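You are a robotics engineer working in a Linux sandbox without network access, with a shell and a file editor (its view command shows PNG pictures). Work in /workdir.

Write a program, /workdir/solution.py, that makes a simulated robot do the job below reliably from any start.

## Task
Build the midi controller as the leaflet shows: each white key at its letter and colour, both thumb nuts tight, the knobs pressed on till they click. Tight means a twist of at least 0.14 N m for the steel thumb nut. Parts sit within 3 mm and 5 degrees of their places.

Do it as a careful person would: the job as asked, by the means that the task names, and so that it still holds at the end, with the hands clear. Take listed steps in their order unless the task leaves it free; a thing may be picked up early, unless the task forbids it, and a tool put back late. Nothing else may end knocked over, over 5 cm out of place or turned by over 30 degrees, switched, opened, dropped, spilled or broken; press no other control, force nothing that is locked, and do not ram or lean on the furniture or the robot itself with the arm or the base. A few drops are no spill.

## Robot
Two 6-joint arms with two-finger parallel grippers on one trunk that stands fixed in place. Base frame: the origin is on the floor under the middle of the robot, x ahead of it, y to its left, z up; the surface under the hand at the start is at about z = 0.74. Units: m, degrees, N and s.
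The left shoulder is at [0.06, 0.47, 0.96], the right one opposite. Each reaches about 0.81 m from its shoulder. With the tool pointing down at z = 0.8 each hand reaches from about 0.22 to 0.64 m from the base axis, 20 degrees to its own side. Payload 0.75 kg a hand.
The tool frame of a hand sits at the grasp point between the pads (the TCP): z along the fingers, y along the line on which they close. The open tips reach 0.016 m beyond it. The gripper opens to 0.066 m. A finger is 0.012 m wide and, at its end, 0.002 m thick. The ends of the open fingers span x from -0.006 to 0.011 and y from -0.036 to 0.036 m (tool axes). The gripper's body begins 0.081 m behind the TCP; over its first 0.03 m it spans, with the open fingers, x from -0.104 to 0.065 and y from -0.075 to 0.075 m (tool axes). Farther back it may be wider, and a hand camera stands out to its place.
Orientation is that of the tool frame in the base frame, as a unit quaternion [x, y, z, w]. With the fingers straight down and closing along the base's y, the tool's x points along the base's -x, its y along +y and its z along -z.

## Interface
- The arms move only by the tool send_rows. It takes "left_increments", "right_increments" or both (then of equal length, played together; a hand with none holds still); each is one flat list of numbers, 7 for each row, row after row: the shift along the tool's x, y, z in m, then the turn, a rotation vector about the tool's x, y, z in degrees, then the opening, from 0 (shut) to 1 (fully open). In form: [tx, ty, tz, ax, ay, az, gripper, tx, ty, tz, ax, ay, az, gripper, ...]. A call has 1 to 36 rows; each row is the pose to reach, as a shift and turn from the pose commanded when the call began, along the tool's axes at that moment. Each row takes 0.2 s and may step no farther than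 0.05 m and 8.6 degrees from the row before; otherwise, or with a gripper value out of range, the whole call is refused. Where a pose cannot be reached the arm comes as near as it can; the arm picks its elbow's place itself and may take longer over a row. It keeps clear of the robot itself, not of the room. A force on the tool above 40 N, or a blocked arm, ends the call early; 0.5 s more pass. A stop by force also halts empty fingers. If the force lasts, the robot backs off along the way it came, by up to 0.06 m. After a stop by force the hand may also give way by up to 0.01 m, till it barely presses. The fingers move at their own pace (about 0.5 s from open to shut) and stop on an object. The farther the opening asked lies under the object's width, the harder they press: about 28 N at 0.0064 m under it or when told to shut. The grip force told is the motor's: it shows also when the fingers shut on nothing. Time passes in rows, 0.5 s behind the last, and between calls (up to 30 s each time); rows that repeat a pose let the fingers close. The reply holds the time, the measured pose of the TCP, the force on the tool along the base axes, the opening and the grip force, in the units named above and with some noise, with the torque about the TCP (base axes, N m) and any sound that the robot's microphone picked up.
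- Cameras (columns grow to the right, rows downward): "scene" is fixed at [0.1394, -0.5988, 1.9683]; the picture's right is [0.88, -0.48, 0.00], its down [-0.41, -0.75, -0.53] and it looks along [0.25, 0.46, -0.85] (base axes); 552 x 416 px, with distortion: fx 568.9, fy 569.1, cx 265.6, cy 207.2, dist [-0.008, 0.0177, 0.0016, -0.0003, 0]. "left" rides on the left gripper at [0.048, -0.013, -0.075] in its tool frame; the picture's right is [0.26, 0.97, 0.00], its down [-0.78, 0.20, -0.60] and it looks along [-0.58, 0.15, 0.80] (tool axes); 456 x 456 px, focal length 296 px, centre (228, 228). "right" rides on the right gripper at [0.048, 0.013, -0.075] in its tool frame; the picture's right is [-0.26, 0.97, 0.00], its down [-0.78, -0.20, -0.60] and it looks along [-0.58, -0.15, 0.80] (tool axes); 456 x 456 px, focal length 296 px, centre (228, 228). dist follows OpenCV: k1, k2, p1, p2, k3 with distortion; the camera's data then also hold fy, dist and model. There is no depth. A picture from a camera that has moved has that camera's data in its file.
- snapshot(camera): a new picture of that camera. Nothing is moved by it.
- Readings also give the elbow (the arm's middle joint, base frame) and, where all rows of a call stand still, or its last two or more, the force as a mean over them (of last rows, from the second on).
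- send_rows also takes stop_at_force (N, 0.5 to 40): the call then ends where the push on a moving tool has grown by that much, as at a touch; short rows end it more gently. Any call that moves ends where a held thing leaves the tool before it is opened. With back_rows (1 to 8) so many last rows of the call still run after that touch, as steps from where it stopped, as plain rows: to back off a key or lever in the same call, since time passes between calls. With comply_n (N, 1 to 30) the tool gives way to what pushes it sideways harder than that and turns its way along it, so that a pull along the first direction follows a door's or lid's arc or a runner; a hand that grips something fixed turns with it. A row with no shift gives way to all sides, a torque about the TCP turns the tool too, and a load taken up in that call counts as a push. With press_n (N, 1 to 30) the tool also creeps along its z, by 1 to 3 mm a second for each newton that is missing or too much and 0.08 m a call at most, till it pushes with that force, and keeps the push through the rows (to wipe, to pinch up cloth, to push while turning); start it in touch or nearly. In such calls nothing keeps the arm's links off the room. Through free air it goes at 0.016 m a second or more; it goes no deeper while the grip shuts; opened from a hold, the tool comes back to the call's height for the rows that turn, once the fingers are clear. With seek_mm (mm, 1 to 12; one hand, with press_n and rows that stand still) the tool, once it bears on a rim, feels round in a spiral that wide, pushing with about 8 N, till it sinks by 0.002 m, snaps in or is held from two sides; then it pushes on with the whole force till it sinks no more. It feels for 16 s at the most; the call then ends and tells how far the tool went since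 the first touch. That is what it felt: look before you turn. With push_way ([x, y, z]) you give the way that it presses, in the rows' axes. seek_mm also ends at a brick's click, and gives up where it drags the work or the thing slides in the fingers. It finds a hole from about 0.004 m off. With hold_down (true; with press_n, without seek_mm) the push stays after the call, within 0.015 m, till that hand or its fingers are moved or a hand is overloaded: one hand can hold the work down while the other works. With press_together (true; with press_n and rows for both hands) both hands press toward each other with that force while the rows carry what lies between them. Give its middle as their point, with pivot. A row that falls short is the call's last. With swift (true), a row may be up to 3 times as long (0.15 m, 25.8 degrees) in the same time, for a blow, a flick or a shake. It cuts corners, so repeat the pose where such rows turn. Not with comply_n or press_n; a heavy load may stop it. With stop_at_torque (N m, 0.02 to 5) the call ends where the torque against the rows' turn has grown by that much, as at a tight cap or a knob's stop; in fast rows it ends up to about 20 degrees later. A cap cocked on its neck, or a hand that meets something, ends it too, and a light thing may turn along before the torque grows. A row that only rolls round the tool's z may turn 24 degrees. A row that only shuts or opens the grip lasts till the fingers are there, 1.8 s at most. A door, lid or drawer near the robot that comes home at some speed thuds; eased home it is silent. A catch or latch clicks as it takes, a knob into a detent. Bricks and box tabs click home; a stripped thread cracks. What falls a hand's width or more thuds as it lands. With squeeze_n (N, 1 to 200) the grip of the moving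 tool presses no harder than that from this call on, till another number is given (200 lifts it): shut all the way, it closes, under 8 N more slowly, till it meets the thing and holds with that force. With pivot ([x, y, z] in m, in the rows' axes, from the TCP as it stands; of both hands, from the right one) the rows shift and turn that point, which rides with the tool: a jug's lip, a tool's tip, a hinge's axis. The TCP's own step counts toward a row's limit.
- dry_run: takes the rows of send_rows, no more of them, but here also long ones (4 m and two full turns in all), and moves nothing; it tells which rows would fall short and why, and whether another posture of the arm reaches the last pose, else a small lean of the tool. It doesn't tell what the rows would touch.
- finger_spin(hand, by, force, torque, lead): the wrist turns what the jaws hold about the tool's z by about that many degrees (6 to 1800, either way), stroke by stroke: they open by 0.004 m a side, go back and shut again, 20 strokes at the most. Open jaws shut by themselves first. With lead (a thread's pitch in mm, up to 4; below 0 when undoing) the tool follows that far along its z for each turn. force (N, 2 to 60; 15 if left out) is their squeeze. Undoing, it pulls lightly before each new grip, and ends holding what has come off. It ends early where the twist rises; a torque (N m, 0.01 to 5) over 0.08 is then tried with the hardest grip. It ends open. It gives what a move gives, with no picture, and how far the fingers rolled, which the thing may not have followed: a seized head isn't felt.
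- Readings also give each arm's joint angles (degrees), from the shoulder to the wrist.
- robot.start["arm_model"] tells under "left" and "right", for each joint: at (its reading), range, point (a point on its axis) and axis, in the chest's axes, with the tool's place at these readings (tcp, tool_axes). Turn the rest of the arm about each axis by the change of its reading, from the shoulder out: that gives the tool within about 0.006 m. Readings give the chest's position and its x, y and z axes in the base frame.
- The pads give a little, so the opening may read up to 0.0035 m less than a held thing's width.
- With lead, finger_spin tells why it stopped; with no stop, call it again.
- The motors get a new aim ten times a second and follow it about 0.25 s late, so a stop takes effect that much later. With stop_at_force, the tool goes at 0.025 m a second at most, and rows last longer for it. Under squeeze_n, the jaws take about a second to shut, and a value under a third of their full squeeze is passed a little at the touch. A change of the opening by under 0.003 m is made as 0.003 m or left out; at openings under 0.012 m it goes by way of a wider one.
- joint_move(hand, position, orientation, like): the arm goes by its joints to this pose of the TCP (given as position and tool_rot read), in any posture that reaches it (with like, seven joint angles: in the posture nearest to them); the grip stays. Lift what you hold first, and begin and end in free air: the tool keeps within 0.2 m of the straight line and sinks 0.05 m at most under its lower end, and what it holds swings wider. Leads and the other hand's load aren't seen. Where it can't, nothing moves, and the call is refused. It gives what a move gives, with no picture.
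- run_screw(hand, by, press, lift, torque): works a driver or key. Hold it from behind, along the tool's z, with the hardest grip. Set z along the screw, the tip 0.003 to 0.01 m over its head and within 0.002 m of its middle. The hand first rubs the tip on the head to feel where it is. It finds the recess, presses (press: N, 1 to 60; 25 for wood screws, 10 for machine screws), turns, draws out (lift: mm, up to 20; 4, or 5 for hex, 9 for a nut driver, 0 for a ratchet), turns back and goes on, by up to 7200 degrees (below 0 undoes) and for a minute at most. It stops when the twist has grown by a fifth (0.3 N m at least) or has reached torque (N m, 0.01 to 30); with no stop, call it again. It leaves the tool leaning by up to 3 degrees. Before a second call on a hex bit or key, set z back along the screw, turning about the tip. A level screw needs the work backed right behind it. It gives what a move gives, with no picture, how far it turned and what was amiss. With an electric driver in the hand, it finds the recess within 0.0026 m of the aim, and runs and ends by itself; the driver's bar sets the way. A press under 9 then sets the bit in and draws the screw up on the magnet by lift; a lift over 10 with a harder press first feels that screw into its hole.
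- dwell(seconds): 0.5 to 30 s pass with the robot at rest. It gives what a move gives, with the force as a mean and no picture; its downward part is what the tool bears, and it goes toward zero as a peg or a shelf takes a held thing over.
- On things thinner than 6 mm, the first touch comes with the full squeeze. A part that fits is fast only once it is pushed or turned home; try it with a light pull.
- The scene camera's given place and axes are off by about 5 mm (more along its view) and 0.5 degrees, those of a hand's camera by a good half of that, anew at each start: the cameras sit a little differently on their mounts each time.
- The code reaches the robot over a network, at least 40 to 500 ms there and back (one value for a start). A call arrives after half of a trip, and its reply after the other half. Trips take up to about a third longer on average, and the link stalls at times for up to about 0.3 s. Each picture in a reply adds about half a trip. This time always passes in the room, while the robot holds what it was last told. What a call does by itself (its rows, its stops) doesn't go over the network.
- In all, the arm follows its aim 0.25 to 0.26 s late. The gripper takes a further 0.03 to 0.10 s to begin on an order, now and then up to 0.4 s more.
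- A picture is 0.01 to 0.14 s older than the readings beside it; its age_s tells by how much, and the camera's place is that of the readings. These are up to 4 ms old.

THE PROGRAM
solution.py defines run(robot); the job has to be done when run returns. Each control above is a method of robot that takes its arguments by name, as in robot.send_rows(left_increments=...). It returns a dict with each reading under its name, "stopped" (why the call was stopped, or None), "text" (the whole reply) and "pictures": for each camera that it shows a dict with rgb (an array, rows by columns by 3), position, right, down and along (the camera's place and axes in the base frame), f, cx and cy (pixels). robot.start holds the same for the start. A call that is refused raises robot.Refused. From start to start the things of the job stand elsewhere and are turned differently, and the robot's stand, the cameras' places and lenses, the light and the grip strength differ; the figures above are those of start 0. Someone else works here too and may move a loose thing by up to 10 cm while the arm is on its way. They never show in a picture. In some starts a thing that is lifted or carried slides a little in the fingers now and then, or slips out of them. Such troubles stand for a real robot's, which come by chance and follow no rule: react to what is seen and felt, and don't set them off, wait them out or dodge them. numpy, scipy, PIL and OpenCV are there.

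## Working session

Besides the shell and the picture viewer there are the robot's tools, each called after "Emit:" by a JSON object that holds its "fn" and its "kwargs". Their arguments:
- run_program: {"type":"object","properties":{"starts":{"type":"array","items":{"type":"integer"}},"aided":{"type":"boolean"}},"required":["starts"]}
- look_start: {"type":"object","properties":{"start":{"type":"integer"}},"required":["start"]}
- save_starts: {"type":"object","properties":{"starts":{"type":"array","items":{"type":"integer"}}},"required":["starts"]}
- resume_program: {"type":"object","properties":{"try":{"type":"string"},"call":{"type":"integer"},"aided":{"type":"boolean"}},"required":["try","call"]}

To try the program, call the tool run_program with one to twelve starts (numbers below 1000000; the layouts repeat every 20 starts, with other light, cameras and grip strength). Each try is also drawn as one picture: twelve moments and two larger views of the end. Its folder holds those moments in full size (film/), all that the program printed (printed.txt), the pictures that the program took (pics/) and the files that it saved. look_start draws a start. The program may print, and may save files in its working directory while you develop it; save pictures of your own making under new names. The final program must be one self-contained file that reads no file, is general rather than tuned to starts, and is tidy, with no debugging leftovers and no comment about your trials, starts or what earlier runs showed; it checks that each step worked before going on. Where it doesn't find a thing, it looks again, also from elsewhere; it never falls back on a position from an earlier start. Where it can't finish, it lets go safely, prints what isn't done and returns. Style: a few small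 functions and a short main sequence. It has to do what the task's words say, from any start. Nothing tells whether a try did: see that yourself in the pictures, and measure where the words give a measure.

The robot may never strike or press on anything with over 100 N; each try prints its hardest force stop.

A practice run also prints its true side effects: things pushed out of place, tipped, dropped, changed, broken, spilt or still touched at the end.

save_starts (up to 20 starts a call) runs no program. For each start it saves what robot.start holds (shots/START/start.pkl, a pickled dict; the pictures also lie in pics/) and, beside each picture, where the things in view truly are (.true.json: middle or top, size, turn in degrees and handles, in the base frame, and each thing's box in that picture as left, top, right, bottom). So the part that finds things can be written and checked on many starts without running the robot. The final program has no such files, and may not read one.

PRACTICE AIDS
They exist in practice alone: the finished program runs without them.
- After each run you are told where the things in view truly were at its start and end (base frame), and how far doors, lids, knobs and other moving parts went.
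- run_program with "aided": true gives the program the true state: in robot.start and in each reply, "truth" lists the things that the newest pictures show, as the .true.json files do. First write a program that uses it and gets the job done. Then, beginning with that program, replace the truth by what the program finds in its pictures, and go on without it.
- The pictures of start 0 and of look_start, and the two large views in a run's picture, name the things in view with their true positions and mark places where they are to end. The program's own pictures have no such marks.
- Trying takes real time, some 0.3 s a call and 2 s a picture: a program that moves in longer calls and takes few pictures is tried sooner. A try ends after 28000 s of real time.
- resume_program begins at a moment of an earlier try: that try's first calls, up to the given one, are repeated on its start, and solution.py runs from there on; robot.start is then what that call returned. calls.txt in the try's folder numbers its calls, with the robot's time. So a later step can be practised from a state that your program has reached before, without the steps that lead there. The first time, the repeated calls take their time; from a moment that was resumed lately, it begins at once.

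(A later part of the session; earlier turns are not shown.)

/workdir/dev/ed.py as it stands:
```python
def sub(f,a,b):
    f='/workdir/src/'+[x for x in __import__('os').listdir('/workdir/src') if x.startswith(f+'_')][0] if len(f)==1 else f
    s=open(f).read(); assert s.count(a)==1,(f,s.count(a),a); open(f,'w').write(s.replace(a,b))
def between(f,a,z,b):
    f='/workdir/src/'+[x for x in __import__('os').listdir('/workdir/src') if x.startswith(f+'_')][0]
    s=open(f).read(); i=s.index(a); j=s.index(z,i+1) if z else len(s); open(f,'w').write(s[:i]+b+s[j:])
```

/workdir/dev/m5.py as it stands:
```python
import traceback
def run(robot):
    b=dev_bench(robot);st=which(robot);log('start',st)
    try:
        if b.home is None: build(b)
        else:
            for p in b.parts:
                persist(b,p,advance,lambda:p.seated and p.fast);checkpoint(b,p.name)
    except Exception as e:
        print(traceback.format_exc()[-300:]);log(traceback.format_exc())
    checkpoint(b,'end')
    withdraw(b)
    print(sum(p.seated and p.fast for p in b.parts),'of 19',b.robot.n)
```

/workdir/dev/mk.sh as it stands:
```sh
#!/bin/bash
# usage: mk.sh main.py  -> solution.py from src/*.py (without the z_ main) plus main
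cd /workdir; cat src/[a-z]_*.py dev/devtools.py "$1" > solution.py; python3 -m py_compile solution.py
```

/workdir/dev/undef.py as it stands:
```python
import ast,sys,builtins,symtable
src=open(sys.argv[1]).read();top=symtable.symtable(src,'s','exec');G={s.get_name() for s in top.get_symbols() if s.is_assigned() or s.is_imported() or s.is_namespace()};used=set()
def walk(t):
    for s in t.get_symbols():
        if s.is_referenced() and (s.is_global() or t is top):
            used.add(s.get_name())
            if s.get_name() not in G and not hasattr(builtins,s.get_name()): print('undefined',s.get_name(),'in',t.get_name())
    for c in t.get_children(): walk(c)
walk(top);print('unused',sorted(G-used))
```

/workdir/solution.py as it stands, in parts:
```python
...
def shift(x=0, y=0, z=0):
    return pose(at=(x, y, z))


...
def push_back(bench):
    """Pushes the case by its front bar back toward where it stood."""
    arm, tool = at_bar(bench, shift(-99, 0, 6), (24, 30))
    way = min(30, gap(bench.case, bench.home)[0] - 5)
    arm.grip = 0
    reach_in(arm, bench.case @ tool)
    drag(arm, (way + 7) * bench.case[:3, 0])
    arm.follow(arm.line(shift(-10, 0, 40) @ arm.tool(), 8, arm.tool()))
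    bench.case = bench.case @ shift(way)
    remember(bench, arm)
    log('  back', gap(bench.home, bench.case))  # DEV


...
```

Emit:
{"fn": "run_program", "kwargs": {"starts": [60,78,51]}}

```text
start 60: the program ran to its end; ended at 427 s after 244 calls; force stops 0; side effects: none; picture: runs/035_start60/film.png
truly, at the start (base frame, m): contact strip middle [0.5, -0.2, 0.762], turned -90.0 degrees; low c key middle [0.627, 0.333, 0.756], turned 92.0 degrees; black key middle [0.615, -0.12, 0.761], turned -90.0 degrees; d key middle [0.452, 0.251, 0.756], turned -90.0 degrees; black key middle [0.615, -0.161, 0.761], turned -90.0 degrees; e key middle [0.617, 0.199, 0.756], turned -90.0 degrees; f key middle [0.404, 0.462, 0.747], turned 149.0 degrees; black key middle [0.615, -0.202, 0.761], turned -90.0 degrees; g key middle [0.452, 0.199, 0.756], turned -90.0 degrees; black key middle [0.615, -0.243, 0.761], turned -90.0 degrees; a key middle [0.62, 0.282, 0.756], turned -93.0 degrees; black key middle [0.626, -0.295, 0.761], turned -60.0 degrees; b key middle [0.452, 0.303, 0.756], turned -90.0 degrees; high c key middle [0.619, 0.397, 0.754], turned 82.0 degrees; control rail middle [0.417, 0.04, 0.768], turned -90.0 degrees; steel thumb nut middle [0.459, -0.129, 0.757], turned -44.0 degrees
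truly, at the end (base frame, m): contact strip middle [0.5, -0.2, 0.762], turned -90.0 degrees; low c key middle [0.627, 0.333, 0.756], turned 93.0 degrees; black key middle [0.615, -0.12, 0.761], turned -90.0 degrees; d key middle [0.452, 0.251, 0.756], turned -90.0 degrees; black key middle [0.615, -0.161, 0.761], turned -90.0 degrees; e key middle [0.617, 0.199, 0.756], turned -90.0 degrees; f key middle [0.404, 0.462, 0.747], turned 149.0 degrees; black key middle [0.615, -0.202, 0.761], turned -90.0 degrees; g key middle [0.452, 0.199, 0.756], turned -90.0 degrees; black key middle [0.615, -0.243, 0.761], turned -90.0 degrees; a key middle [0.62, 0.282, 0.756], turned -93.0 degrees; black key middle [0.626, -0.295, 0.761], turned -60.0 degrees; b key middle [0.452, 0.303, 0.756], turned -90.0 degrees; high c key middle [0.618, 0.409, 0.747], turned 92.0 degrees; control rail middle [0.496, 0.517, 0.751], turned 60.0 degrees; steel thumb nut middle [0.459, -0.129, 0.757], turned -43.0 degrees

start 78: the program ran to its end; ended at 553 s after 329 calls; force stops 0; side effects: none; picture: runs/035_start78/film.png
truly, at the start (base frame, m): contact strip middle [0.45, -0.3, 0.762], turned -90.0 degrees; low c key middle [0.615, 0.204, 0.756], turned -99.0 degrees; black key middle [0.538, -0.21, 0.761], turned -79.0 degrees; d key middle [0.402, 0.151, 0.756], turned -90.0 degrees; black key middle [0.565, -0.261, 0.761], turned -90.0 degrees; e key middle [0.567, 0.099, 0.756], turned -90.0 degrees; f key middle [0.401, 0.356, 0.747], turned -110.0 degrees; black key middle [0.565, -0.302, 0.761], turned -90.0 degrees; g key middle [0.402, 0.099, 0.756], turned -90.0 degrees; black key middle [0.565, -0.343, 0.761], turned -90.0 degrees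; a key middle [0.567, 0.151, 0.756], turned -90.0 degrees; black key middle [0.563, -0.431, 0.746], turned 91.0 degrees; b key middle [0.402, 0.203, 0.756], turned -90.0 degrees; high c key middle [0.563, 0.332, 0.753], turned 163.0 degrees; control rail middle [0.367, -0.06, 0.768], turned -90.0 degrees; steel thumb nut middle [0.375, -0.223, 0.757], turned -90.0 degrees
truly, at the end (base frame, m): contact strip middle [0.45, -0.3, 0.762], turned -90.0 degrees; low c key middle [0.615, 0.204, 0.756], turned -99.0 degrees; black key middle [0.538, -0.21, 0.761], turned -79.0 degrees; d key middle [0.402, 0.151, 0.756], turned -90.0 degrees; black key middle [0.565, -0.261, 0.761], turned -90.0 degrees; e key middle [0.567, 0.099, 0.756], turned -90.0 degrees; f key middle [0.401, 0.356, 0.747], turned -110.0 degrees; black key middle [0.565, -0.302, 0.761], turned -90.0 degrees; g key middle [0.402, 0.099, 0.756], turned -90.0 degrees; black key middle [0.565, -0.343, 0.761], turned -90.0 degrees; a key middle [0.567, 0.151, 0.756], turned -90.0 degrees; black key middle [0.563, -0.431, 0.746], turned 91.0 degrees; b key middle [0.402, 0.203, 0.756], turned -90.0 degrees; high c key middle [0.562, 0.332, 0.753], turned 163.0 degrees; control rail middle [0.435, -0.47, 0.751], turned 166.0 degrees; steel thumb nut middle [0.421, -0.575, 0.748], turned 39.0 degrees
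right thumb nut: the right thumb nut is not where it was put

start 51: the program ran to its end; ended at 454 s after 249 calls; force stops 0; side effects: none; picture: runs/035_start51/film.png
truly, at the start (base frame, m): contact strip middle [0.45, -0.2, 0.762], turned -90.0 degrees; low c key middle [0.567, 0.303, 0.756], turned -90.0 degrees; black key middle [0.609, -0.111, 0.761], turned 100.0 degrees; d key middle [0.402, 0.251, 0.756], turned -90.0 degrees; black key middle [0.565, -0.161, 0.761], turned -90.0 degrees; e key middle [0.567, 0.199, 0.756], turned -90.0 degrees; f key middle [0.423, 0.396, 0.756], turned -47.0 degrees; black key middle [0.565, -0.202, 0.761], turned -90.0 degrees; g key middle [0.402, 0.199, 0.756], turned -90.0 degrees; black key middle [0.565, -0.243, 0.761], turned -90.0 degrees; a key middle [0.567, 0.251, 0.756], turned -90.0 degrees; black key middle [0.642, -0.372, 0.752], turned -56.0 degrees; b key middle [0.402, 0.303, 0.756], turned -90.0 degrees; high c key middle [0.563, 0.427, 0.753], turned -136.0 degrees; control rail middle [0.367, 0.04, 0.768], turned -90.0 degrees; steel thumb nut middle [0.4, -0.134, 0.757], turned -172.0 degrees
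truly, at the end (base frame, m): contact strip middle [0.45, -0.2, 0.762], turned -90.0 degrees; low c key middle [0.567, 0.303, 0.756], turned -90.0 degrees; black key middle [0.609, -0.111, 0.761], turned 100.0 degrees; d key middle [0.402, 0.251, 0.756], turned -90.0 degrees; black key middle [0.565, -0.161, 0.761], turned -90.0 degrees; e key middle [0.567, 0.199, 0.756], turned -90.0 degrees; f key middle [0.423, 0.397, 0.755], turned -47.0 degrees; black key middle [0.565, -0.202, 0.761], turned -90.0 degrees; g key middle [0.402, 0.199, 0.756], turned -90.0 degrees; black key middle [0.565, -0.243, 0.761], turned -90.0 degrees; a key middle [0.567, 0.251, 0.756], turned -90.0 degrees; black key middle [0.642, -0.372, 0.752], turned -56.0 degrees; b key middle [0.402, 0.303, 0.756], turned -90.0 degrees; high c key middle [0.564, 0.428, 0.753], turned -136.0 degrees; control rail middle [0.423, -0.406, 0.751], turned -27.0 degrees; steel thumb nut middle [0.4, -0.134, 0.757], turned -172.0 degrees
```

```bash
cd /workdir; for s in 51 60 78; do grep -B3 -E "^  (drawn|back)" runs/035_start$s/log.txt | grep -E "pull|drawn|back" | sed -E 's/ +/ /g'; done
```

```text
 pull 7.5 [-33.04 2.86 1.34] [13.1 -6.9 -5.2]
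 pull 7.5 [-37.34 3.03 1.24] [12.6 -6.4 -5.5]
 drawn [-37.51 1.04 0.12 -0.07 0. 0.08]
 pull 9.0 [29.47 3.55 -6.21] [-11.5 6. 4. ]
 pull 9.0 [35.24 2.91 -6.01] [-11.8 6.4 3.4]
 back [-10.53 1.11 0.06 -0.02 0.04 -0.4 ]
 pull 7.5 [-22.38 1.24 0.95] [13. -5.8 -4. ]
 pull 7.5 [-27.8 0.94 0.95] [ 6.8 -0.7 -4.2]
 drawn [-39.52 0.99 0.09 -0.07 -0. -0.15]
 pull 9.0 [30.56 2.99 -6.59] [-12. 4.9 4. ]
 pull 9.0 [35.43 2.51 -6.6 ] [-11.7 6.2 5. ]
 back [-11.76 0.71 -0.01 -0.05 0.06 -0.51]
 pull 7.5 [-31.3 1.01 0.95] [13.2 -5.4 -4.2]
 pull 7.5 [-37.19 0.84 0.96] [13.4 -4.8 -4.6]
 drawn [-37.35 1.26 0.03 0.01 0.04 0.21]
 pull 9.0 [32.72 5.04 -4.94] [-11.8 6.1 5.3]
 pull 9.0 [39.2 4.63 -5.01] [-12.3 5.4 4.9]
 back [-4.48 1.22 0.3 0.04 -0.06 -0. ]
 pull 7.5 [-28.89 -0.64 0.65] [13.5 -7. -5.1]
 pull 7.5 [-34.27 -0.94 0.98] [13.9 -4.8 -3.7]
 drawn [-39.15 0.82 -0.03 0.01 0.02 -0.11]
 pull 9.0 [33.48 4.06 -5.32] [-12.5 6.7 5.9]
 pull 9.0 [39.55 4.53 -5.19] [-13.7 6.9 5.6]
 back [-8.71 0.65 -0.25 0.01 -0. -0.58]
 pull 7.5 [-29.82 -0.25 0.65] [12.7 6.5 -5. ]
 pull 7.5 [-34.36 0.1 0.74] [13. 5.9 -4.7]
 drawn [-34.52 -0.25 0.26 0.12 -0.02 -0.02]
 pull 9.0 [31.36 -5.69 -5.72] [-11.3 -6.7 5.5]
 pull 9.0 [36.97 -6.16 -5.87] [-12.6 -5.7 5.6]
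 back [-5. -0.19 0.09 0.09 0.07 0.28]
 pull 7.5 [-29.76 0.79 0.69] [13.5 7.6 -4.1]
 pull 7.5 [-35.3 0.87 0.8 ] [12.3 6.5 -4.7]
 drawn [-39.83 0.41 0.26 0.12 -0.02 0.51]
 pull 9.0 [30.21 -5.03 -4.06] [-12.4 -6.4 5.1]
 pull 9.0 [36.66 -4.52 -3.89] [-11.1 -5.6 4.7]
 back [-11.17 0.62 -0.03 0.07 0.07 0.85]
```

```bash
cd /workdir; cat > /tmp/e.py <<'E'
from ed import *
sub('k','shift(-99, 0, 6)','shift(-99, 0, 9)')
E
dev/py /tmp/e.py; rm -rf src_v12; cp -r src src_v12; dev/mk.sh dev/m5.py; python3 dev/undef.py solution.py; df -h /workdir | tail -1
```

```text
undefined STATES in dev_bench
unused ['base64', 'run', 'said', 'zlib']
/dev/vda        252G   14G   68G  17% /
```

Emit:
{"fn": "run_program", "kwargs": {"starts": [100,110,112,106,104,101,111,114,103,107,108,113]}}

```text
start 100: the program ran to its end; ended at 3435 s after 2123 calls; force stops 0; side effects: none; picture: runs/036_start100/film.png
truly, at the start (base frame, m): contact strip middle [0.5, -0.2, 0.762], turned -90.0 degrees; low c key middle [0.627, 0.333, 0.756], turned 92.0 degrees; black key middle [0.615, -0.12, 0.761], turned -90.0 degrees; d key middle [0.452, 0.251, 0.756], turned -90.0 degrees; black key middle [0.615, -0.161, 0.761], turned -90.0 degrees; e key middle [0.617, 0.199, 0.756], turned -90.0 degrees; f key middle [0.404, 0.462, 0.747], turned 149.0 degrees; black key middle [0.615, -0.202, 0.761], turned -90.0 degrees; g key middle [0.452, 0.199, 0.756], turned -90.0 degrees; black key middle [0.615, -0.243, 0.761], turned -90.0 degrees; a key middle [0.62, 0.282, 0.756], turned -93.0 degrees; black key middle [0.626, -0.295, 0.761], turned -60.0 degrees; b key middle [0.452, 0.303, 0.756], turned -90.0 degrees; high c key middle [0.619, 0.397, 0.754], turned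 82.0 degrees; control rail middle [0.417, 0.04, 0.768], turned -90.0 degrees; steel thumb nut middle [0.459, -0.129, 0.757], turned -44.0 degrees
truly, at the end (base frame, m): contact strip middle [0.536, 0.045, 0.764], turned 93.0 degrees; low c key middle [0.552, 0.127, 0.776], turned -87.0 degrees; black key middle [0.576, 0.119, 0.781], turned -86.0 degrees; d key middle [0.553, 0.103, 0.776], turned -87.0 degrees; black key middle [0.577, 0.09, 0.781], turned -86.0 degrees; e key middle [0.554, 0.08, 0.776], turned -87.0 degrees; f key middle [0.555, 0.057, 0.776], turned -87.0 degrees; black key middle [0.58, 0.023, 0.781], turned -88.0 degrees; g key middle [0.556, 0.034, 0.776], turned -87.0 degrees; black key middle [0.581, -0.004, 0.781], turned -89.0 degrees; a key middle [0.557, 0.01, 0.776], turned -87.0 degrees; black key middle [0.579, 0.05, 0.781], turned -88.0 degrees; b key middle [0.558, -0.013, 0.776], turned -87.0 degrees; high c key middle [0.559, -0.037, 0.776], turned -87.0 degrees; control rail middle [0.615, 0.048, 0.8], turned -87.0 degrees; steel thumb nut middle [0.619, -0.059, 0.807], turned 7.0 degrees
contact strip: in place
C key: in place
D key: in place
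E key: in place
F key: in place
G key: in place
A key: in place
B key: in place
high C key: the high C key is not where it was
high C key: in place
C# key: in place
D# key: in place
F# key: the F# key has turned in the fingers
F# key: in place
G# key: in place
A# key: in place
control rail: in place
left thumb nut: twist 0.44 N m
left thumb nut: in place
right thumb nut: twist 0.40 N m
right thumb nut: in place
orange knob: in place
green knob: in place
19 of 19 2123

start 110: the program ran to its end; ended at 3359 s after 2100 calls; force stops 0; side effects: none; picture: runs/036_start110/film.png
truly, at the start (base frame, m): contact strip middle [0.5, -0.2, 0.762], turned -90.0 degrees; low c key middle [0.617, 0.303, 0.756], turned -90.0 degrees; black key middle [0.644, -0.123, 0.761], turned -100.0 degrees; d key middle [0.452, 0.251, 0.756], turned -90.0 degrees; black key middle [0.615, -0.161, 0.761], turned -90.0 degrees; e key middle [0.617, 0.199, 0.756], turned -90.0 degrees; f key middle [0.45, 0.419, 0.753], turned -49.0 degrees; black key middle [0.615, -0.202, 0.761], turned -90.0 degrees; g key middle [0.452, 0.199, 0.756], turned -90.0 degrees; black key middle [0.615, -0.243, 0.761], turned -90.0 degrees; a key middle [0.617, 0.251, 0.756], turned -90.0 degrees; black key middle [0.637, -0.315, 0.761], turned -180.0 degrees; b key middle [0.452, 0.303, 0.756], turned -90.0 degrees; high c key middle [0.607, 0.387, 0.756], turned -99.0 degrees; control rail middle [0.417, 0.04, 0.768], turned -90.0 degrees; steel thumb nut middle [0.425, -0.123, 0.757], turned -90.0 degrees
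truly, at the end (base frame, m): low c key middle [0.556, 0.127, 0.776], turned -87.0 degrees; black key middle [0.581, 0.091, 0.781], turned -86.0 degrees; d key middle [0.557, 0.104, 0.776], turned -87.0 degrees; black key middle [0.583, 0.051, 0.781], turned -88.0 degrees; e key middle [0.559, 0.08, 0.776], turned -87.0 degrees; f key middle [0.56, 0.057, 0.776], turned -87.0 degrees; black key middle [0.586, -0.003, 0.781], turned -88.0 degrees; g key middle [0.561, 0.034, 0.776], turned -87.0 degrees; black key middle [0.585, 0.024, 0.781], turned -88.0 degrees; a key middle [0.562, 0.011, 0.776], turned -87.0 degrees; black key middle [0.58, 0.119, 0.781], turned -86.0 degrees; b key middle [0.564, -0.012, 0.776], turned -87.0 degrees; high c key middle [0.565, -0.036, 0.776], turned -87.0 degrees; control rail middle [0.62, 0.05, 0.8], turned -87.0 degrees; steel thumb nut middle [0.625, -0.057, 0.807], turned -17.0 degrees; steel thumb nut middle [0.613, 0.155, 0.807], turned -162.0 degrees
contact strip: the contact strip cannot be put in as it is held
contact strip: in place
C key: in place
D key: in place
E key: in place
F key: in place
G key: in place
A key: in place
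B key: in place
high C key: in place
C# key: in place
D# key: in place
F# key: in place
G# key: the G# key has turned in the fingers
G# key: in place
A# key: in place
control rail: in place
left thumb nut: twist 0.59 N m
left thumb nut: in place
right thumb nut: twist 0.39 N m
right thumb nut: in place
orange knob: the orange knob is not where it was
orange knob: in place
green knob: in place
19 of 19 2100

start 112: the program ran to its end; ended at 3119 s after 2157 calls; force stops 0; side effects: none; picture: runs/036_start112/film.png
truly, at the start (base frame, m): contact strip middle [0.5, -0.2, 0.762], turned -90.0 degrees; low c key middle [0.617, 0.303, 0.756], turned -90.0 degrees; black key middle [0.615, -0.12, 0.761], turned -90.0 degrees; d key middle [0.452, 0.251, 0.756], turned -90.0 degrees; black key middle [0.615, -0.161, 0.761], turned -90.0 degrees; e key middle [0.617, 0.199, 0.756], turned -90.0 degrees; f key middle [0.408, 0.384, 0.756], turned 54.0 degrees; black key middle [0.624, -0.208, 0.761], turned 94.0 degrees; g key middle [0.452, 0.199, 0.756], turned -90.0 degrees; black key middle [0.615, -0.243, 0.761], turned -90.0 degrees; a key middle [0.617, 0.251, 0.756], turned -90.0 degrees; black key middle [0.614, -0.288, 0.761], turned 103.0 degrees; b key middle [0.452, 0.303, 0.756], turned -90.0 degrees; high c key middle [0.603, 0.429, 0.753], turned -24.0 degrees; control rail middle [0.417, 0.04, 0.768], turned -90.0 degrees; steel thumb nut middle [0.371, -0.137, 0.757], turned -173.0 degrees
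truly, at the end (base frame, m): contact strip middle [0.531, 0.042, 0.764], turned -89.0 degrees; low c key middle [0.549, 0.123, 0.776], turned -89.0 degrees; black key middle [0.574, 0.046, 0.781], turned -89.0 degrees; d key middle [0.55, 0.1, 0.776], turned -88.0 degrees; black key middle [0.576, -0.008, 0.781], turned -90.0 degrees; e key middle [0.55, 0.076, 0.776], turned -88.0 degrees; f key middle [0.551, 0.053, 0.776], turned -88.0 degrees; black key middle [0.573, 0.115, 0.781], turned -87.0 degrees; g key middle [0.551, 0.03, 0.776], turned -89.0 degrees; black key middle [0.575, 0.019, 0.781], turned -89.0 degrees; a key middle [0.552, 0.007, 0.776], turned -89.0 degrees; black key middle [0.573, 0.086, 0.781], turned -87.0 degrees; b key middle [0.552, -0.017, 0.776], turned -89.0 degrees; high c key middle [0.553, -0.04, 0.776], turned -89.0 degrees; control rail middle [0.61, 0.044, 0.8], turned -89.0 degrees; steel thumb nut middle [0.607, 0.149, 0.807], turned -138.0 degrees
contact strip: in place
C key: in place
D key: in place
E key: in place
F key: in place
G key: in place
A key: in place
B key: in place
high C key: in place
C# key: the C# key has turned in the fingers
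C# key: in place
D# key: in place
F# key: in place
G# key: in place
A# key: the A# key has turned in the fingers
A# key: in place
control rail: in place
left thumb nut: twist 0.36 N m
left thumb nut: in place
right thumb nut: twist 0.32 N m
right thumb nut: in place
orange knob: in place
green knob: in place
19 of 19 2157

start 106: the program ran to its end; ended at 2865 s after 1923 calls; force stops 0; side effects: none; picture: runs/036_start106/film.png
truly, at the start (base frame, m): contact strip middle [0.5, -0.25, 0.762], turned -90.0 degrees; low c key middle [0.617, 0.253, 0.756], turned -90.0 degrees; black key middle [0.615, -0.17, 0.761], turned -90.0 degrees; d key middle [0.452, 0.201, 0.756], turned -90.0 degrees; black key middle [0.615, -0.211, 0.761], turned -90.0 degrees; e key middle [0.617, 0.149, 0.756], turned -90.0 degrees; f key middle [0.398, 0.364, 0.754], turned 13.0 degrees; black key middle [0.615, -0.252, 0.761], turned -90.0 degrees; g key middle [0.452, 0.149, 0.756], turned -90.0 degrees; black key middle [0.615, -0.293, 0.761], turned -90.0 degrees; a key middle [0.617, 0.201, 0.756], turned -90.0 degrees; black key middle [0.437, -0.432, 0.752], turned -109.0 degrees; b key middle [0.452, 0.253, 0.756], turned -90.0 degrees; high c key middle [0.665, 0.299, 0.756], turned -92.0 degrees; control rail middle [0.443, -0.042, 0.767], turned 88.0 degrees; steel thumb nut middle [0.406, -0.208, 0.757], turned 68.0 degrees
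truly, at the end (base frame, m): contact strip middle [0.546, 0.0, 0.764], turned 98.0 degrees; low c key middle [0.555, 0.083, 0.776], turned -82.0 degrees; black key middle [0.589, 0.009, 0.781], turned -83.0 degrees; d key middle [0.558, 0.06, 0.776], turned -82.0 degrees; black key middle [0.583, 0.049, 0.781], turned -81.0 degrees; e key middle [0.561, 0.037, 0.776], turned -82.0 degrees; f key middle [0.565, 0.014, 0.776], turned -82.0 degrees; black key middle [0.592, -0.018, 0.781], turned -83.0 degrees; g key middle [0.568, -0.009, 0.776], turned -82.0 degrees; black key middle [0.596, -0.044, 0.781], turned -83.0 degrees; a key middle [0.571, -0.032, 0.776], turned -82.0 degrees; black key middle [0.579, 0.077, 0.781], turned -81.0 degrees; b key middle [0.574, -0.055, 0.776], turned -82.0 degrees; high c key middle [0.577, -0.079, 0.776], turned -82.0 degrees; control rail middle [0.625, 0.009, 0.8], turned -82.0 degrees; steel thumb nut middle [0.61, 0.116, 0.807], turned 116.0 degrees
contact strip: in place
C key: in place
D key: in place
E key: in place
F key: in place
G key: in place
A key: in place
B key: in place
high C key: in place
C# key: in place
D# key: in place
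F# key: in place
G# key: in place
A# key: in place
control rail: in place
left thumb nut: twist 0.50 N m
left thumb nut: in place
right thumb nut: twist 0.34 N m
right thumb nut: in place
orange knob: in place
green knob: in place
19 of 19 1923

start 104: the program ran to its end; ended at 2956 s after 2137 calls; force stops 0; side effects: none; picture: runs/036_start104/film.png
truly, at the start (base frame, m): contact strip middle [0.5, -0.25, 0.762], turned -90.0 degrees; low c key middle [0.617, 0.253, 0.756], turned -90.0 degrees; black key middle [0.615, -0.17, 0.761], turned -90.0 degrees; d key middle [0.452, 0.201, 0.756], turned -90.0 degrees; black key middle [0.615, -0.211, 0.761], turned -90.0 degrees; e key middle [0.617, 0.149, 0.756], turned -90.0 degrees; f key middle [0.519, 0.362, 0.754], turned -171.0 degrees; black key middle [0.615, -0.252, 0.761], turned -90.0 degrees; g key middle [0.452, 0.149, 0.756], turned -90.0 degrees; black key middle [0.615, -0.293, 0.761], turned -90.0 degrees; a key middle [0.617, 0.201, 0.756], turned -90.0 degrees; black key middle [0.66, -0.433, 0.752], turned -97.0 degrees; b key middle [0.452, 0.253, 0.756], turned -90.0 degrees; high c key middle [0.64, 0.36, 0.754], turned 156.0 degrees; control rail middle [0.417, -0.01, 0.768], turned -90.0 degrees; steel thumb nut middle [0.425, -0.173, 0.757], turned -90.0 degrees
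truly, at the end (base frame, m): contact strip middle [0.53, -0.007, 0.764], turned 108.0 degrees; low c key middle [0.524, 0.077, 0.776], turned -71.0 degrees; black key middle [0.549, 0.076, 0.781], turned -72.0 degrees; d key middle [0.531, 0.054, 0.776], turned -72.0 degrees; black key middle [0.578, -0.016, 0.781], turned -72.0 degrees; e key middle [0.538, 0.032, 0.776], turned -72.0 degrees; f key middle [0.546, 0.01, 0.776], turned -71.0 degrees; black key middle [0.57, 0.01, 0.781], turned -72.0 degrees; g key middle [0.553, -0.012, 0.776], turned -72.0 degrees; black key middle [0.587, -0.041, 0.781], turned -72.0 degrees; a key middle [0.56, -0.034, 0.776], turned -72.0 degrees; black key middle [0.558, 0.049, 0.781], turned -72.0 degrees; b key middle [0.567, -0.057, 0.776], turned -72.0 degrees; high c key middle [0.575, -0.079, 0.776], turned -72.0 degrees; control rail middle [0.605, 0.018, 0.8], turned -72.0 degrees; steel thumb nut middle [0.571, 0.118, 0.807], turned 85.0 degrees
contact strip: in place
C key: in place
D key: in place
E key: in place
F key: in place
G key: in place
A key: in place
B key: the fingers missed
B key: in place
high C key: in place
C# key: in place
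D# key: the D# key does not seem to sit right
D# key: in place
F# key: in place
G# key: in place
A# key: in place
control rail: in place
left thumb nut: stopped in row 4 (left hand): the held thing left the tool; the commanded pose is now the measured one
left thumb nut: twist 0.58 N m
left thumb nut: in place
right thumb nut: twist 0.42 N m
right thumb nut: in place
orange knob: in place
green knob: in place
19 of 19 2137

start 101: the program ran to its end; ended at 3451 s after 1833 calls; force stops 0; side effects: none; picture: runs/036_start101/film.png
truly, at the start (base frame, m): contact strip middle [0.45, -0.2, 0.762], turned -90.0 degrees; low c key middle [0.567, 0.303, 0.756], turned -90.0 degrees; black key middle [0.565, -0.12, 0.761], turned -90.0 degrees; d key middle [0.402, 0.251, 0.756], turned -90.0 degrees; black key middle [0.565, -0.161, 0.761], turned -90.0 degrees; e key middle [0.567, 0.199, 0.756], turned -90.0 degrees; f key middle [0.39, 0.469, 0.747], turned -53.0 degrees; black key middle [0.565, -0.202, 0.761], turned -90.0 degrees; g key middle [0.402, 0.199, 0.756], turned -90.0 degrees; black key middle [0.565, -0.243, 0.761], turned -90.0 degrees; a key middle [0.567, 0.251, 0.756], turned -90.0 degrees; black key middle [0.433, -0.4, 0.752], turned 167.0 degrees; b key middle [0.379, 0.291, 0.756], turned -89.0 degrees; high c key middle [0.593, 0.417, 0.753], turned 50.0 degrees; control rail middle [0.367, 0.04, 0.768], turned -90.0 degrees; steel thumb nut middle [0.377, -0.112, 0.757], turned 138.0 degrees
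truly, at the end (base frame, m): contact strip middle [0.488, 0.036, 0.764], turned 87.0 degrees; low c key middle [0.511, 0.116, 0.776], turned -93.0 degrees; black key middle [0.533, 0.078, 0.781], turned -92.0 degrees; d key middle [0.51, 0.093, 0.776], turned -93.0 degrees; black key middle [0.531, 0.037, 0.781], turned -93.0 degrees; e key middle [0.509, 0.07, 0.776], turned -92.0 degrees; f key middle [0.508, 0.046, 0.776], turned -92.0 degrees; black key middle [0.53, 0.011, 0.781], turned -93.0 degrees; g key middle [0.507, 0.024, 0.776], turned -93.0 degrees; black key middle [0.529, -0.016, 0.781], turned -94.0 degrees; a key middle [0.506, 0.0, 0.776], turned -93.0 degrees; black key middle [0.534, 0.106, 0.781], turned -91.0 degrees; b key middle [0.505, -0.023, 0.776], turned -93.0 degrees; high c key middle [0.504, -0.047, 0.776], turned -93.0 degrees; control rail middle [0.566, 0.031, 0.8], turned -93.0 degrees; steel thumb nut middle [0.571, 0.139, 0.807], turned -163.0 degrees
contact strip: in place
C key: in place
D key: in place
E key: in place
F key: in place
G key: in place
A key: in place
B key: in place
high C key: in place
C# key: in place
D# key: in place
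F# key: in place
G# key: stopped in row 5 (right hand): the held thing left the tool; the commanded pose is now the measured one
G# key: in place
A# key: in place
control rail: in place
left thumb nut: twist 0.38 N m
left thumb nut: in place
right thumb nut: twist 0.30 N m
right thumb nut: in place
orange knob: in place
green knob: in place
19 of 19 1833

start 111: the program ran to its end; ended at 2962 s after 1981 calls; force stops 0; side effects: none; picture: runs/036_start111/film.png
truly, at the start (base frame, m): contact strip middle [0.45, -0.2, 0.762], turned -90.0 degrees; low c key middle [0.567, 0.303, 0.756], turned -90.0 degrees; black key middle [0.609, -0.111, 0.761], turned 100.0 degrees; d key middle [0.402, 0.251, 0.756], turned -90.0 degrees; black key middle [0.565, -0.161, 0.761], turned -90.0 degrees; e key middle [0.567, 0.199, 0.756], turned -90.0 degrees; f key middle [0.423, 0.396, 0.756], turned -47.0 degrees; black key middle [0.565, -0.202, 0.761], turned -90.0 degrees; g key middle [0.402, 0.199, 0.756], turned -90.0 degrees; black key middle [0.565, -0.243, 0.761], turned -90.0 degrees; a key middle [0.567, 0.251, 0.756], turned -90.0 degrees; black key middle [0.642, -0.372, 0.752], turned -56.0 degrees; b key middle [0.402, 0.303, 0.756], turned -90.0 degrees; high c key middle [0.563, 0.427, 0.753], turned -136.0 degrees; control rail middle [0.367, 0.04, 0.768], turned -90.0 degrees; steel thumb nut middle [0.4, -0.134, 0.757], turned -172.0 degrees
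truly, at the end (base frame, m): contact strip middle [0.482, 0.048, 0.764], turned 91.0 degrees; low c key middle [0.5, 0.131, 0.776], turned -89.0 degrees; black key middle [0.524, 0.122, 0.781], turned -89.0 degrees; d key middle [0.501, 0.108, 0.776], turned -89.0 degrees; black key middle [0.525, 0.053, 0.781], turned -90.0 degrees; e key middle [0.501, 0.084, 0.776], turned -89.0 degrees; f key middle [0.502, 0.061, 0.776], turned -89.0 degrees; black key middle [0.524, 0.094, 0.781], turned -89.0 degrees; g key middle [0.502, 0.038, 0.776], turned -90.0 degrees; black key middle [0.525, 0.027, 0.781], turned -90.0 degrees; a key middle [0.502, 0.015, 0.776], turned -89.0 degrees; black key middle [0.526, 0.0, 0.781], turned -90.0 degrees; b key middle [0.503, -0.009, 0.776], turned -89.0 degrees; high c key middle [0.503, -0.032, 0.776], turned -89.0 degrees; control rail middle [0.561, 0.05, 0.8], turned -89.0 degrees; steel thumb nut middle [0.562, -0.056, 0.807], turned 47.0 degrees
contact strip: in place
C key: in place
D key: in place
E key: in place
F key: in place
G key: in place
A key: in place
B key: in place
high C key: in place
C# key: the C# key has turned in the fingers
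C# key: in place
D# key: in place
F# key: in place
G# key: the G# key has turned in the fingers
G# key: in place
A# key: in place
control rail: in place
left thumb nut: twist 0.34 N m
left thumb nut: in place
right thumb nut: twist 0.30 N m
right thumb nut: in place
orange knob: in place
green knob: in place
19 of 19 1981

start 114: the program ran to its end; ended at 3194 s after 2005 calls; force stops 0; side effects: none; picture: runs/036_start114/film.png
truly, at the start (base frame, m): contact strip middle [0.45, -0.2, 0.762], turned -90.0 degrees; low c key middle [0.567, 0.303, 0.756], turned -90.0 degrees; black key middle [0.565, -0.12, 0.761], turned -90.0 degrees; d key middle [0.402, 0.251, 0.756], turned -90.0 degrees; black key middle [0.565, -0.161, 0.761], turned -90.0 degrees; e key middle [0.567, 0.199, 0.756], turned -90.0 degrees; f key middle [0.494, 0.496, 0.747], turned -96.0 degrees; black key middle [0.623, -0.211, 0.761], turned -92.0 degrees; g key middle [0.402, 0.199, 0.756], turned -90.0 degrees; black key middle [0.565, -0.243, 0.761], turned -90.0 degrees; a key middle [0.567, 0.251, 0.756], turned -90.0 degrees; black key middle [0.609, -0.374, 0.752], turned -157.0 degrees; b key middle [0.402, 0.303, 0.756], turned -90.0 degrees; high c key middle [0.594, 0.381, 0.756], turned 122.0 degrees; control rail middle [0.367, 0.04, 0.768], turned -90.0 degrees; steel thumb nut middle [0.348, -0.119, 0.757], turned 92.0 degrees
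truly, at the end (base frame, m): contact strip middle [0.491, 0.04, 0.764], turned 90.0 degrees; low c key middle [0.511, 0.121, 0.776], turned -90.0 degrees; black key middle [0.534, 0.016, 0.781], turned -91.0 degrees; d key middle [0.511, 0.097, 0.776], turned -90.0 degrees; black key middle [0.534, 0.083, 0.781], turned -89.0 degrees; e key middle [0.511, 0.074, 0.776], turned -90.0 degrees; f key middle [0.511, 0.051, 0.776], turned -90.0 degrees; black key middle [0.534, 0.043, 0.781], turned -91.0 degrees; g key middle [0.511, 0.028, 0.776], turned -90.0 degrees; black key middle [0.534, -0.011, 0.781], turned -91.0 degrees; a key middle [0.511, 0.004, 0.776], turned -90.0 degrees; black key middle [0.534, 0.112, 0.781], turned -89.0 degrees; b key middle [0.511, -0.019, 0.776], turned -90.0 degrees; high c key middle [0.511, -0.043, 0.776], turned -90.0 degrees; control rail middle [0.569, 0.04, 0.8], turned -90.0 degrees; steel thumb nut middle [0.569, -0.068, 0.807], turned -157.0 degrees
control rail: stopped in row 1 (left hand): the held thing left the tool; the commanded pose is now the measured one
contact strip: in place
C key: in place
D key: in place
E key: in place
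F key: in place
G key: in place
A key: in place
B key: in place
high C key: in place
C# key: in place
D# key: in place
F# key: the F# key has turned in the fingers
F# key: in place
G# key: in place
A# key: in place
control rail: in place
left thumb nut: twist 0.35 N m
left thumb nut: in place
right thumb nut: twist 0.34 N m
right thumb nut: in place
orange knob: in place
green knob: in place
19 of 19 2005

start 103: the program ran to its end; ended at 3183 s after 2178 calls; force stops 0; side effects: none; picture: runs/036_start103/film.png
truly, at the start (base frame, m): contact strip middle [0.45, -0.3, 0.762], turned -90.0 degrees; low c key middle [0.567, 0.203, 0.756], turned -90.0 degrees; black key middle [0.565, -0.22, 0.761], turned -90.0 degrees; d key middle [0.402, 0.151, 0.756], turned -90.0 degrees; black key middle [0.565, -0.261, 0.761], turned -90.0 degrees; e key middle [0.567, 0.099, 0.756], turned -90.0 degrees; f key middle [0.373, 0.348, 0.747], turned 132.0 degrees; black key middle [0.565, -0.302, 0.761], turned -90.0 degrees; g key middle [0.402, 0.099, 0.756], turned -90.0 degrees; black key middle [0.565, -0.343, 0.761], turned -90.0 degrees; a key middle [0.567, 0.151, 0.756], turned -90.0 degrees; black key middle [0.525, -0.399, 0.761], turned -114.0 degrees; b key middle [0.402, 0.203, 0.756], turned -90.0 degrees; high c key middle [0.632, 0.341, 0.747], turned 78.0 degrees; control rail middle [0.367, -0.06, 0.768], turned -90.0 degrees; steel thumb nut middle [0.399, -0.22, 0.757], turned 28.0 degrees
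truly, at the end (base frame, m): contact strip middle [0.461, -0.053, 0.764], turned 92.0 degrees; low c key middle [0.478, 0.029, 0.776], turned -88.0 degrees; black key middle [0.504, -0.007, 0.781], turned -88.0 degrees; d key middle [0.48, 0.006, 0.776], turned -88.0 degrees; black key middle [0.503, 0.021, 0.781], turned -88.0 degrees; e key middle [0.481, -0.018, 0.776], turned -88.0 degrees; f key middle [0.482, -0.041, 0.776], turned -88.0 degrees; black key middle [0.505, -0.049, 0.781], turned -88.0 degrees; g key middle [0.482, -0.064, 0.776], turned -88.0 degrees; black key middle [0.507, -0.102, 0.781], turned -88.0 degrees; a key middle [0.483, -0.088, 0.776], turned -88.0 degrees; black key middle [0.506, -0.075, 0.781], turned -88.0 degrees; b key middle [0.484, -0.111, 0.776], turned -88.0 degrees; high c key middle [0.484, -0.135, 0.776], turned -88.0 degrees; control rail middle [0.54, -0.05, 0.8], turned -88.0 degrees; steel thumb nut middle [0.536, 0.055, 0.807], turned -1.0 degrees
contact strip: in place
C key: in place
D key: in place
E key: in place
F key: in place
G key: in place
A key: in place
B key: in place
high C key: in place
C# key: in place
D# key: the D# key has turned in the fingers
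D# key: in place
F# key: the F# key has turned in the fingers
F# key: in place
G# key: the G# key has turned in the fingers
G# key: in place
A# key: in place
control rail: in place
left thumb nut: twist 0.37 N m
left thumb nut: in place
right thumb nut: twist 0.32 N m
right thumb nut: in place
orange knob: in place
green knob: in place

  File "solution.py", line 664, in send
    self.note(reply)
    ~~~~~~~~~^^^^^^^
  File "solution.py", line 636, in note
    raise Mishap(reply['stopped'])
<run_path>.Mishap: stopped in row 5 (right hand): the arm was blocked (hand on something outside); the commanded pose is now the measured one

19 of 19 2178

start 107: the program ran to its end; ended at 3071 s after 1844 calls; force stops 0; side effects: none; picture: runs/036_start107/film.png
truly, at the start (base frame, m): contact strip middle [0.45, -0.3, 0.762], turned -90.0 degrees; low c key middle [0.567, 0.203, 0.756], turned -90.0 degrees; black key middle [0.611, -0.225, 0.761], turned -82.0 degrees; d key middle [0.402, 0.151, 0.756], turned -90.0 degrees; black key middle [0.565, -0.261, 0.761], turned -90.0 degrees; e key middle [0.567, 0.099, 0.756], turned -90.0 degrees; f key middle [0.392, 0.308, 0.753], turned -118.0 degrees; black key middle [0.565, -0.302, 0.761], turned -90.0 degrees; g key middle [0.402, 0.099, 0.756], turned -90.0 degrees; black key middle [0.565, -0.343, 0.761], turned -90.0 degrees; a key middle [0.567, 0.151, 0.756], turned -90.0 degrees; black key middle [0.605, -0.478, 0.752], turned 71.0 degrees; b key middle [0.402, 0.203, 0.756], turned -90.0 degrees; high c key middle [0.603, 0.307, 0.755], turned 35.0 degrees; control rail middle [0.319, -0.059, 0.76], turned -91.0 degrees; steel thumb nut middle [0.375, -0.223, 0.757], turned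 -90.0 degrees
truly, at the end (base frame, m): contact strip middle [0.471, -0.058, 0.764], turned 93.0 degrees; low c key middle [0.486, 0.025, 0.776], turned -86.0 degrees; black key middle [0.51, 0.017, 0.781], turned -86.0 degrees; d key middle [0.488, 0.001, 0.776], turned -87.0 degrees; black key middle [0.517, -0.106, 0.781], turned -87.0 degrees; e key middle [0.489, -0.023, 0.776], turned -87.0 degrees; f key middle [0.49, -0.046, 0.776], turned -87.0 degrees; black key middle [0.514, -0.053, 0.781], turned -86.0 degrees; g key middle [0.492, -0.069, 0.776], turned -87.0 degrees; black key middle [0.516, -0.08, 0.781], turned -87.0 degrees; a key middle [0.493, -0.093, 0.776], turned -87.0 degrees; black key middle [0.512, -0.012, 0.781], turned -87.0 degrees; b key middle [0.494, -0.116, 0.776], turned -87.0 degrees; high c key middle [0.496, -0.139, 0.776], turned -87.0 degrees; control rail middle [0.55, -0.054, 0.8], turned -87.0 degrees; steel thumb nut middle [0.555, -0.16, 0.807], turned 7.0 degrees
contact strip: in place
C key: in place
D key: in place
E key: in place
F key: in place
G key: in place
A key: in place
B key: in place
high C key: in place
C# key: in place
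D# key: in place
F# key: in place
G# key: in place
A# key: in place
control rail: in place
left thumb nut: twist 0.52 N m
left thumb nut: in place
right thumb nut: stopped in row 3 (right hand): the held thing left the tool; the commanded pose is now the measured one
right thumb nut: twist 0.48 N m
right thumb nut: in place
orange knob: in place
green knob: in place

  File "solution.py", line 664, in send
    self.note(reply)
    ~~~~~~~~~^^^^^^^
  File "solution.py", line 636, in note
    raise Mishap(reply['stopped'])
<run_path>.Mishap: stopped in row 5 (right hand): the arm was blocked (hand on something outside); the commanded pose is now the measured one

19 of 19 1844

start 108: the program ran to its end; ended at 2945 s after 2023 calls; force stops 10, the hardest at 50 N; side effects: none; picture: runs/036_start108/film.png
truly, at the start (base frame, m): contact strip middle [0.45, -0.3, 0.762], turned -90.0 degrees; low c key middle [0.567, 0.203, 0.756], turned -90.0 degrees; black key middle [0.565, -0.22, 0.761], turned -90.0 degrees; d key middle [0.402, 0.151, 0.756], turned -90.0 degrees; black key middle [0.565, -0.261, 0.761], turned -90.0 degrees; e key middle [0.567, 0.099, 0.756], turned -90.0 degrees; f key middle [0.421, 0.31, 0.754], turned 138.0 degrees; black key middle [0.565, -0.302, 0.761], turned -90.0 degrees; g key middle [0.402, 0.099, 0.756], turned -90.0 degrees; black key middle [0.565, -0.343, 0.761], turned -90.0 degrees; a key middle [0.567, 0.151, 0.756], turned -90.0 degrees; black key middle [0.636, -0.486, 0.752], turned -73.0 degrees; b key middle [0.402, 0.203, 0.756], turned -90.0 degrees; high c key middle [0.567, 0.255, 0.756], turned -90.0 degrees; control rail middle [0.31, -0.044, 0.759], turned 89.0 degrees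; steel thumb nut middle [0.294, -0.243, 0.75], turned 94.0 degrees
truly, at the end (base frame, m): contact strip middle [0.492, -0.054, 0.764], turned -84.0 degrees; low c key middle [0.503, 0.029, 0.776], turned -84.0 degrees; black key middle [0.535, -0.046, 0.781], turned -84.0 degrees; d key middle [0.506, 0.005, 0.776], turned -84.0 degrees; black key middle [0.538, -0.073, 0.781], turned -84.0 degrees; e key middle [0.509, -0.018, 0.776], turned -84.0 degrees; f key middle [0.511, -0.041, 0.776], turned -83.0 degrees; black key middle [0.527, 0.022, 0.781], turned -82.0 degrees; g key middle [0.514, -0.064, 0.776], turned -84.0 degrees; black key middle [0.541, -0.1, 0.781], turned -84.0 degrees; a key middle [0.516, -0.087, 0.776], turned -84.0 degrees; black key middle [0.531, -0.006, 0.781], turned -83.0 degrees; b key middle [0.519, -0.11, 0.776], turned -84.0 degrees; high c key middle [0.522, -0.134, 0.776], turned -84.0 degrees; control rail middle [0.571, -0.045, 0.8], turned -84.0 degrees; steel thumb nut middle [0.583, -0.152, 0.807], turned -118.0 degrees
contact strip: in place
C key: in place
D key: in place
E key: in place
F key: in place
G key: in place
A key: in place
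B key: in place
high C key: in place
C# key: in place
D# key: in place
F# key: in place
G# key: in place
A# key: in place
control rail: in place
left thumb nut: stopped in row 6 (left hand): the force on the tool passed its limit at 40 N (the readings are from after the stop); the commanded pose is now the measured one
left thumb nut: stopped (left hand): the force on the tool passed its limit at 40 N (the readings are from after the stop); the commanded pose is now the measured one
left thumb nut: stopped (left hand): the force on the tool passed its limit at 44 N (the readings are from after the stop); the commanded pose is now the measured one
left thumb nut: stopped (left hand): the force on the tool passed its limit at 40 N (the readings are from after the stop); the commanded pose is now the measured one
left thumb nut: stopped (left hand): the force on the tool passed its limit at 50 N (the readings are from after the stop); the commanded pose is now the measured one
left thumb nut: stopped (left hand): the force on the tool passed its limit at 40 N (the readings are from after the stop); the commanded pose is now the measured one
left thumb nut: stopped (left hand): the force on the tool passed its limit at 42 N (the readings are from after the stop); the commanded pose is now the measured one
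left thumb nut: stopped (left hand): the force on the tool passed its limit at 41 N (the readings are from after the stop); the commanded pose is now the measured one
left thumb nut: stopped (left hand): the force on the tool passed its limit at 40 N (the readings are from after the stop); the commanded pose is now the measured one
left thumb nut: stopped (left hand): the force on the tool passed its limit at 40 N (the readings are from after the stop); the commanded pose is now the measured one
left thumb nut: stopped (left hand): the arm was blocked (hand on something outside); the commanded pose is now the measured one
left thumb nut: the fingers missed
left thumb nut: twist 0.38 N m
left thumb nut: in place
right thumb nut: twist 0.43 N m
right thumb nut: in place
orange knob: in place
green knob: the green knob is not where it was
green knob: the green knob is not where it was
green knob: the green knob is not where it was
green knob: the green knob is not where it was
green knob: in place
19 of 19 2023

start 113: the program ran to its end; ended at 3018 s after 1979 calls; force stops 0; side effects: none; picture: runs/036_start113/film.png
truly, at the start (base frame, m): contact strip middle [0.45, -0.3, 0.762], turned -90.0 degrees; low c key middle [0.567, 0.203, 0.756], turned -90.0 degrees; black key middle [0.565, -0.22, 0.761], turned -90.0 degrees; d key middle [0.402, 0.151, 0.756], turned -90.0 degrees; black key middle [0.565, -0.261, 0.761], turned -90.0 degrees; e key middle [0.567, 0.099, 0.756], turned -90.0 degrees; f key middle [0.366, 0.359, 0.747], turned 112.0 degrees; black key middle [0.565, -0.302, 0.761], turned -90.0 degrees; g key middle [0.359, 0.111, 0.756], turned 85.0 degrees; black key middle [0.565, -0.343, 0.761], turned -90.0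 degrees; a key middle [0.567, 0.151, 0.756], turned -90.0 degrees; black key middle [0.645, -0.474, 0.752], turned -136.0 degrees; b key middle [0.402, 0.203, 0.756], turned -90.0 degrees; high c key middle [0.559, 0.364, 0.747], turned -127.0 degrees; control rail middle [0.367, -0.06, 0.768], turned -90.0 degrees; steel thumb nut middle [0.394, -0.233, 0.757], turned -78.0 degrees
truly, at the end (base frame, m): contact strip middle [0.495, -0.06, 0.764], turned -87.0 degrees; low c key middle [0.51, 0.022, 0.776], turned -86.0 degrees; black key middle [0.535, -0.014, 0.781], turned -87.0 degrees; d key middle [0.511, -0.001, 0.776], turned -87.0 degrees; black key middle [0.538, -0.055, 0.781], turned -87.0 degrees; e key middle [0.513, -0.025, 0.776], turned -87.0 degrees; f key middle [0.514, -0.048, 0.776], turned -87.0 degrees; black key middle [0.541, -0.109, 0.781], turned -88.0 degrees; g key middle [0.515, -0.071, 0.776], turned -87.0 degrees; black key middle [0.539, -0.082, 0.781], turned -87.0 degrees; a key middle [0.517, -0.095, 0.776], turned -87.0 degrees; black key middle [0.534, 0.014, 0.781], turned -86.0 degrees; b key middle [0.518, -0.118, 0.776], turned -87.0 degrees; high c key middle [0.52, -0.142, 0.776], turned -87.0 degrees; control rail middle [0.574, -0.057, 0.8], turned -87.0 degrees; steel thumb nut middle [0.58, -0.163, 0.807], turned 109.0 degrees
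contact strip: in place
C key: in place
D key: in place
E key: in place
F key: in place
G key: stopped in row 5 (left hand): the held thing left the tool; the commanded pose is now the measured one
G key: in place
A key: stopped in row 5 (left hand): the held thing left the tool; the commanded pose is now the measured one
A key: stopped in row 5 (left hand): the held thing left the tool; the commanded pose is now the measured one
A key: in place
B key: stopped in row 5 (right hand): the held thing left the tool; the commanded pose is now the measured one
B key: in place
high C key: stopped in row 5 (left hand): the held thing left the tool; the commanded pose is now the measured one
high C key: in place
C# key: in place
D# key: the D# key has turned in the fingers
D# key: in place
F# key: in place
G# key: in place
A# key: in place
control rail: in place
left thumb nut: twist 0.44 N m
left thumb nut: in place
right thumb nut: twist 0.39 N m
right thumb nut: in place
orange knob: in place
green knob: in place
19 of 19 1979
```

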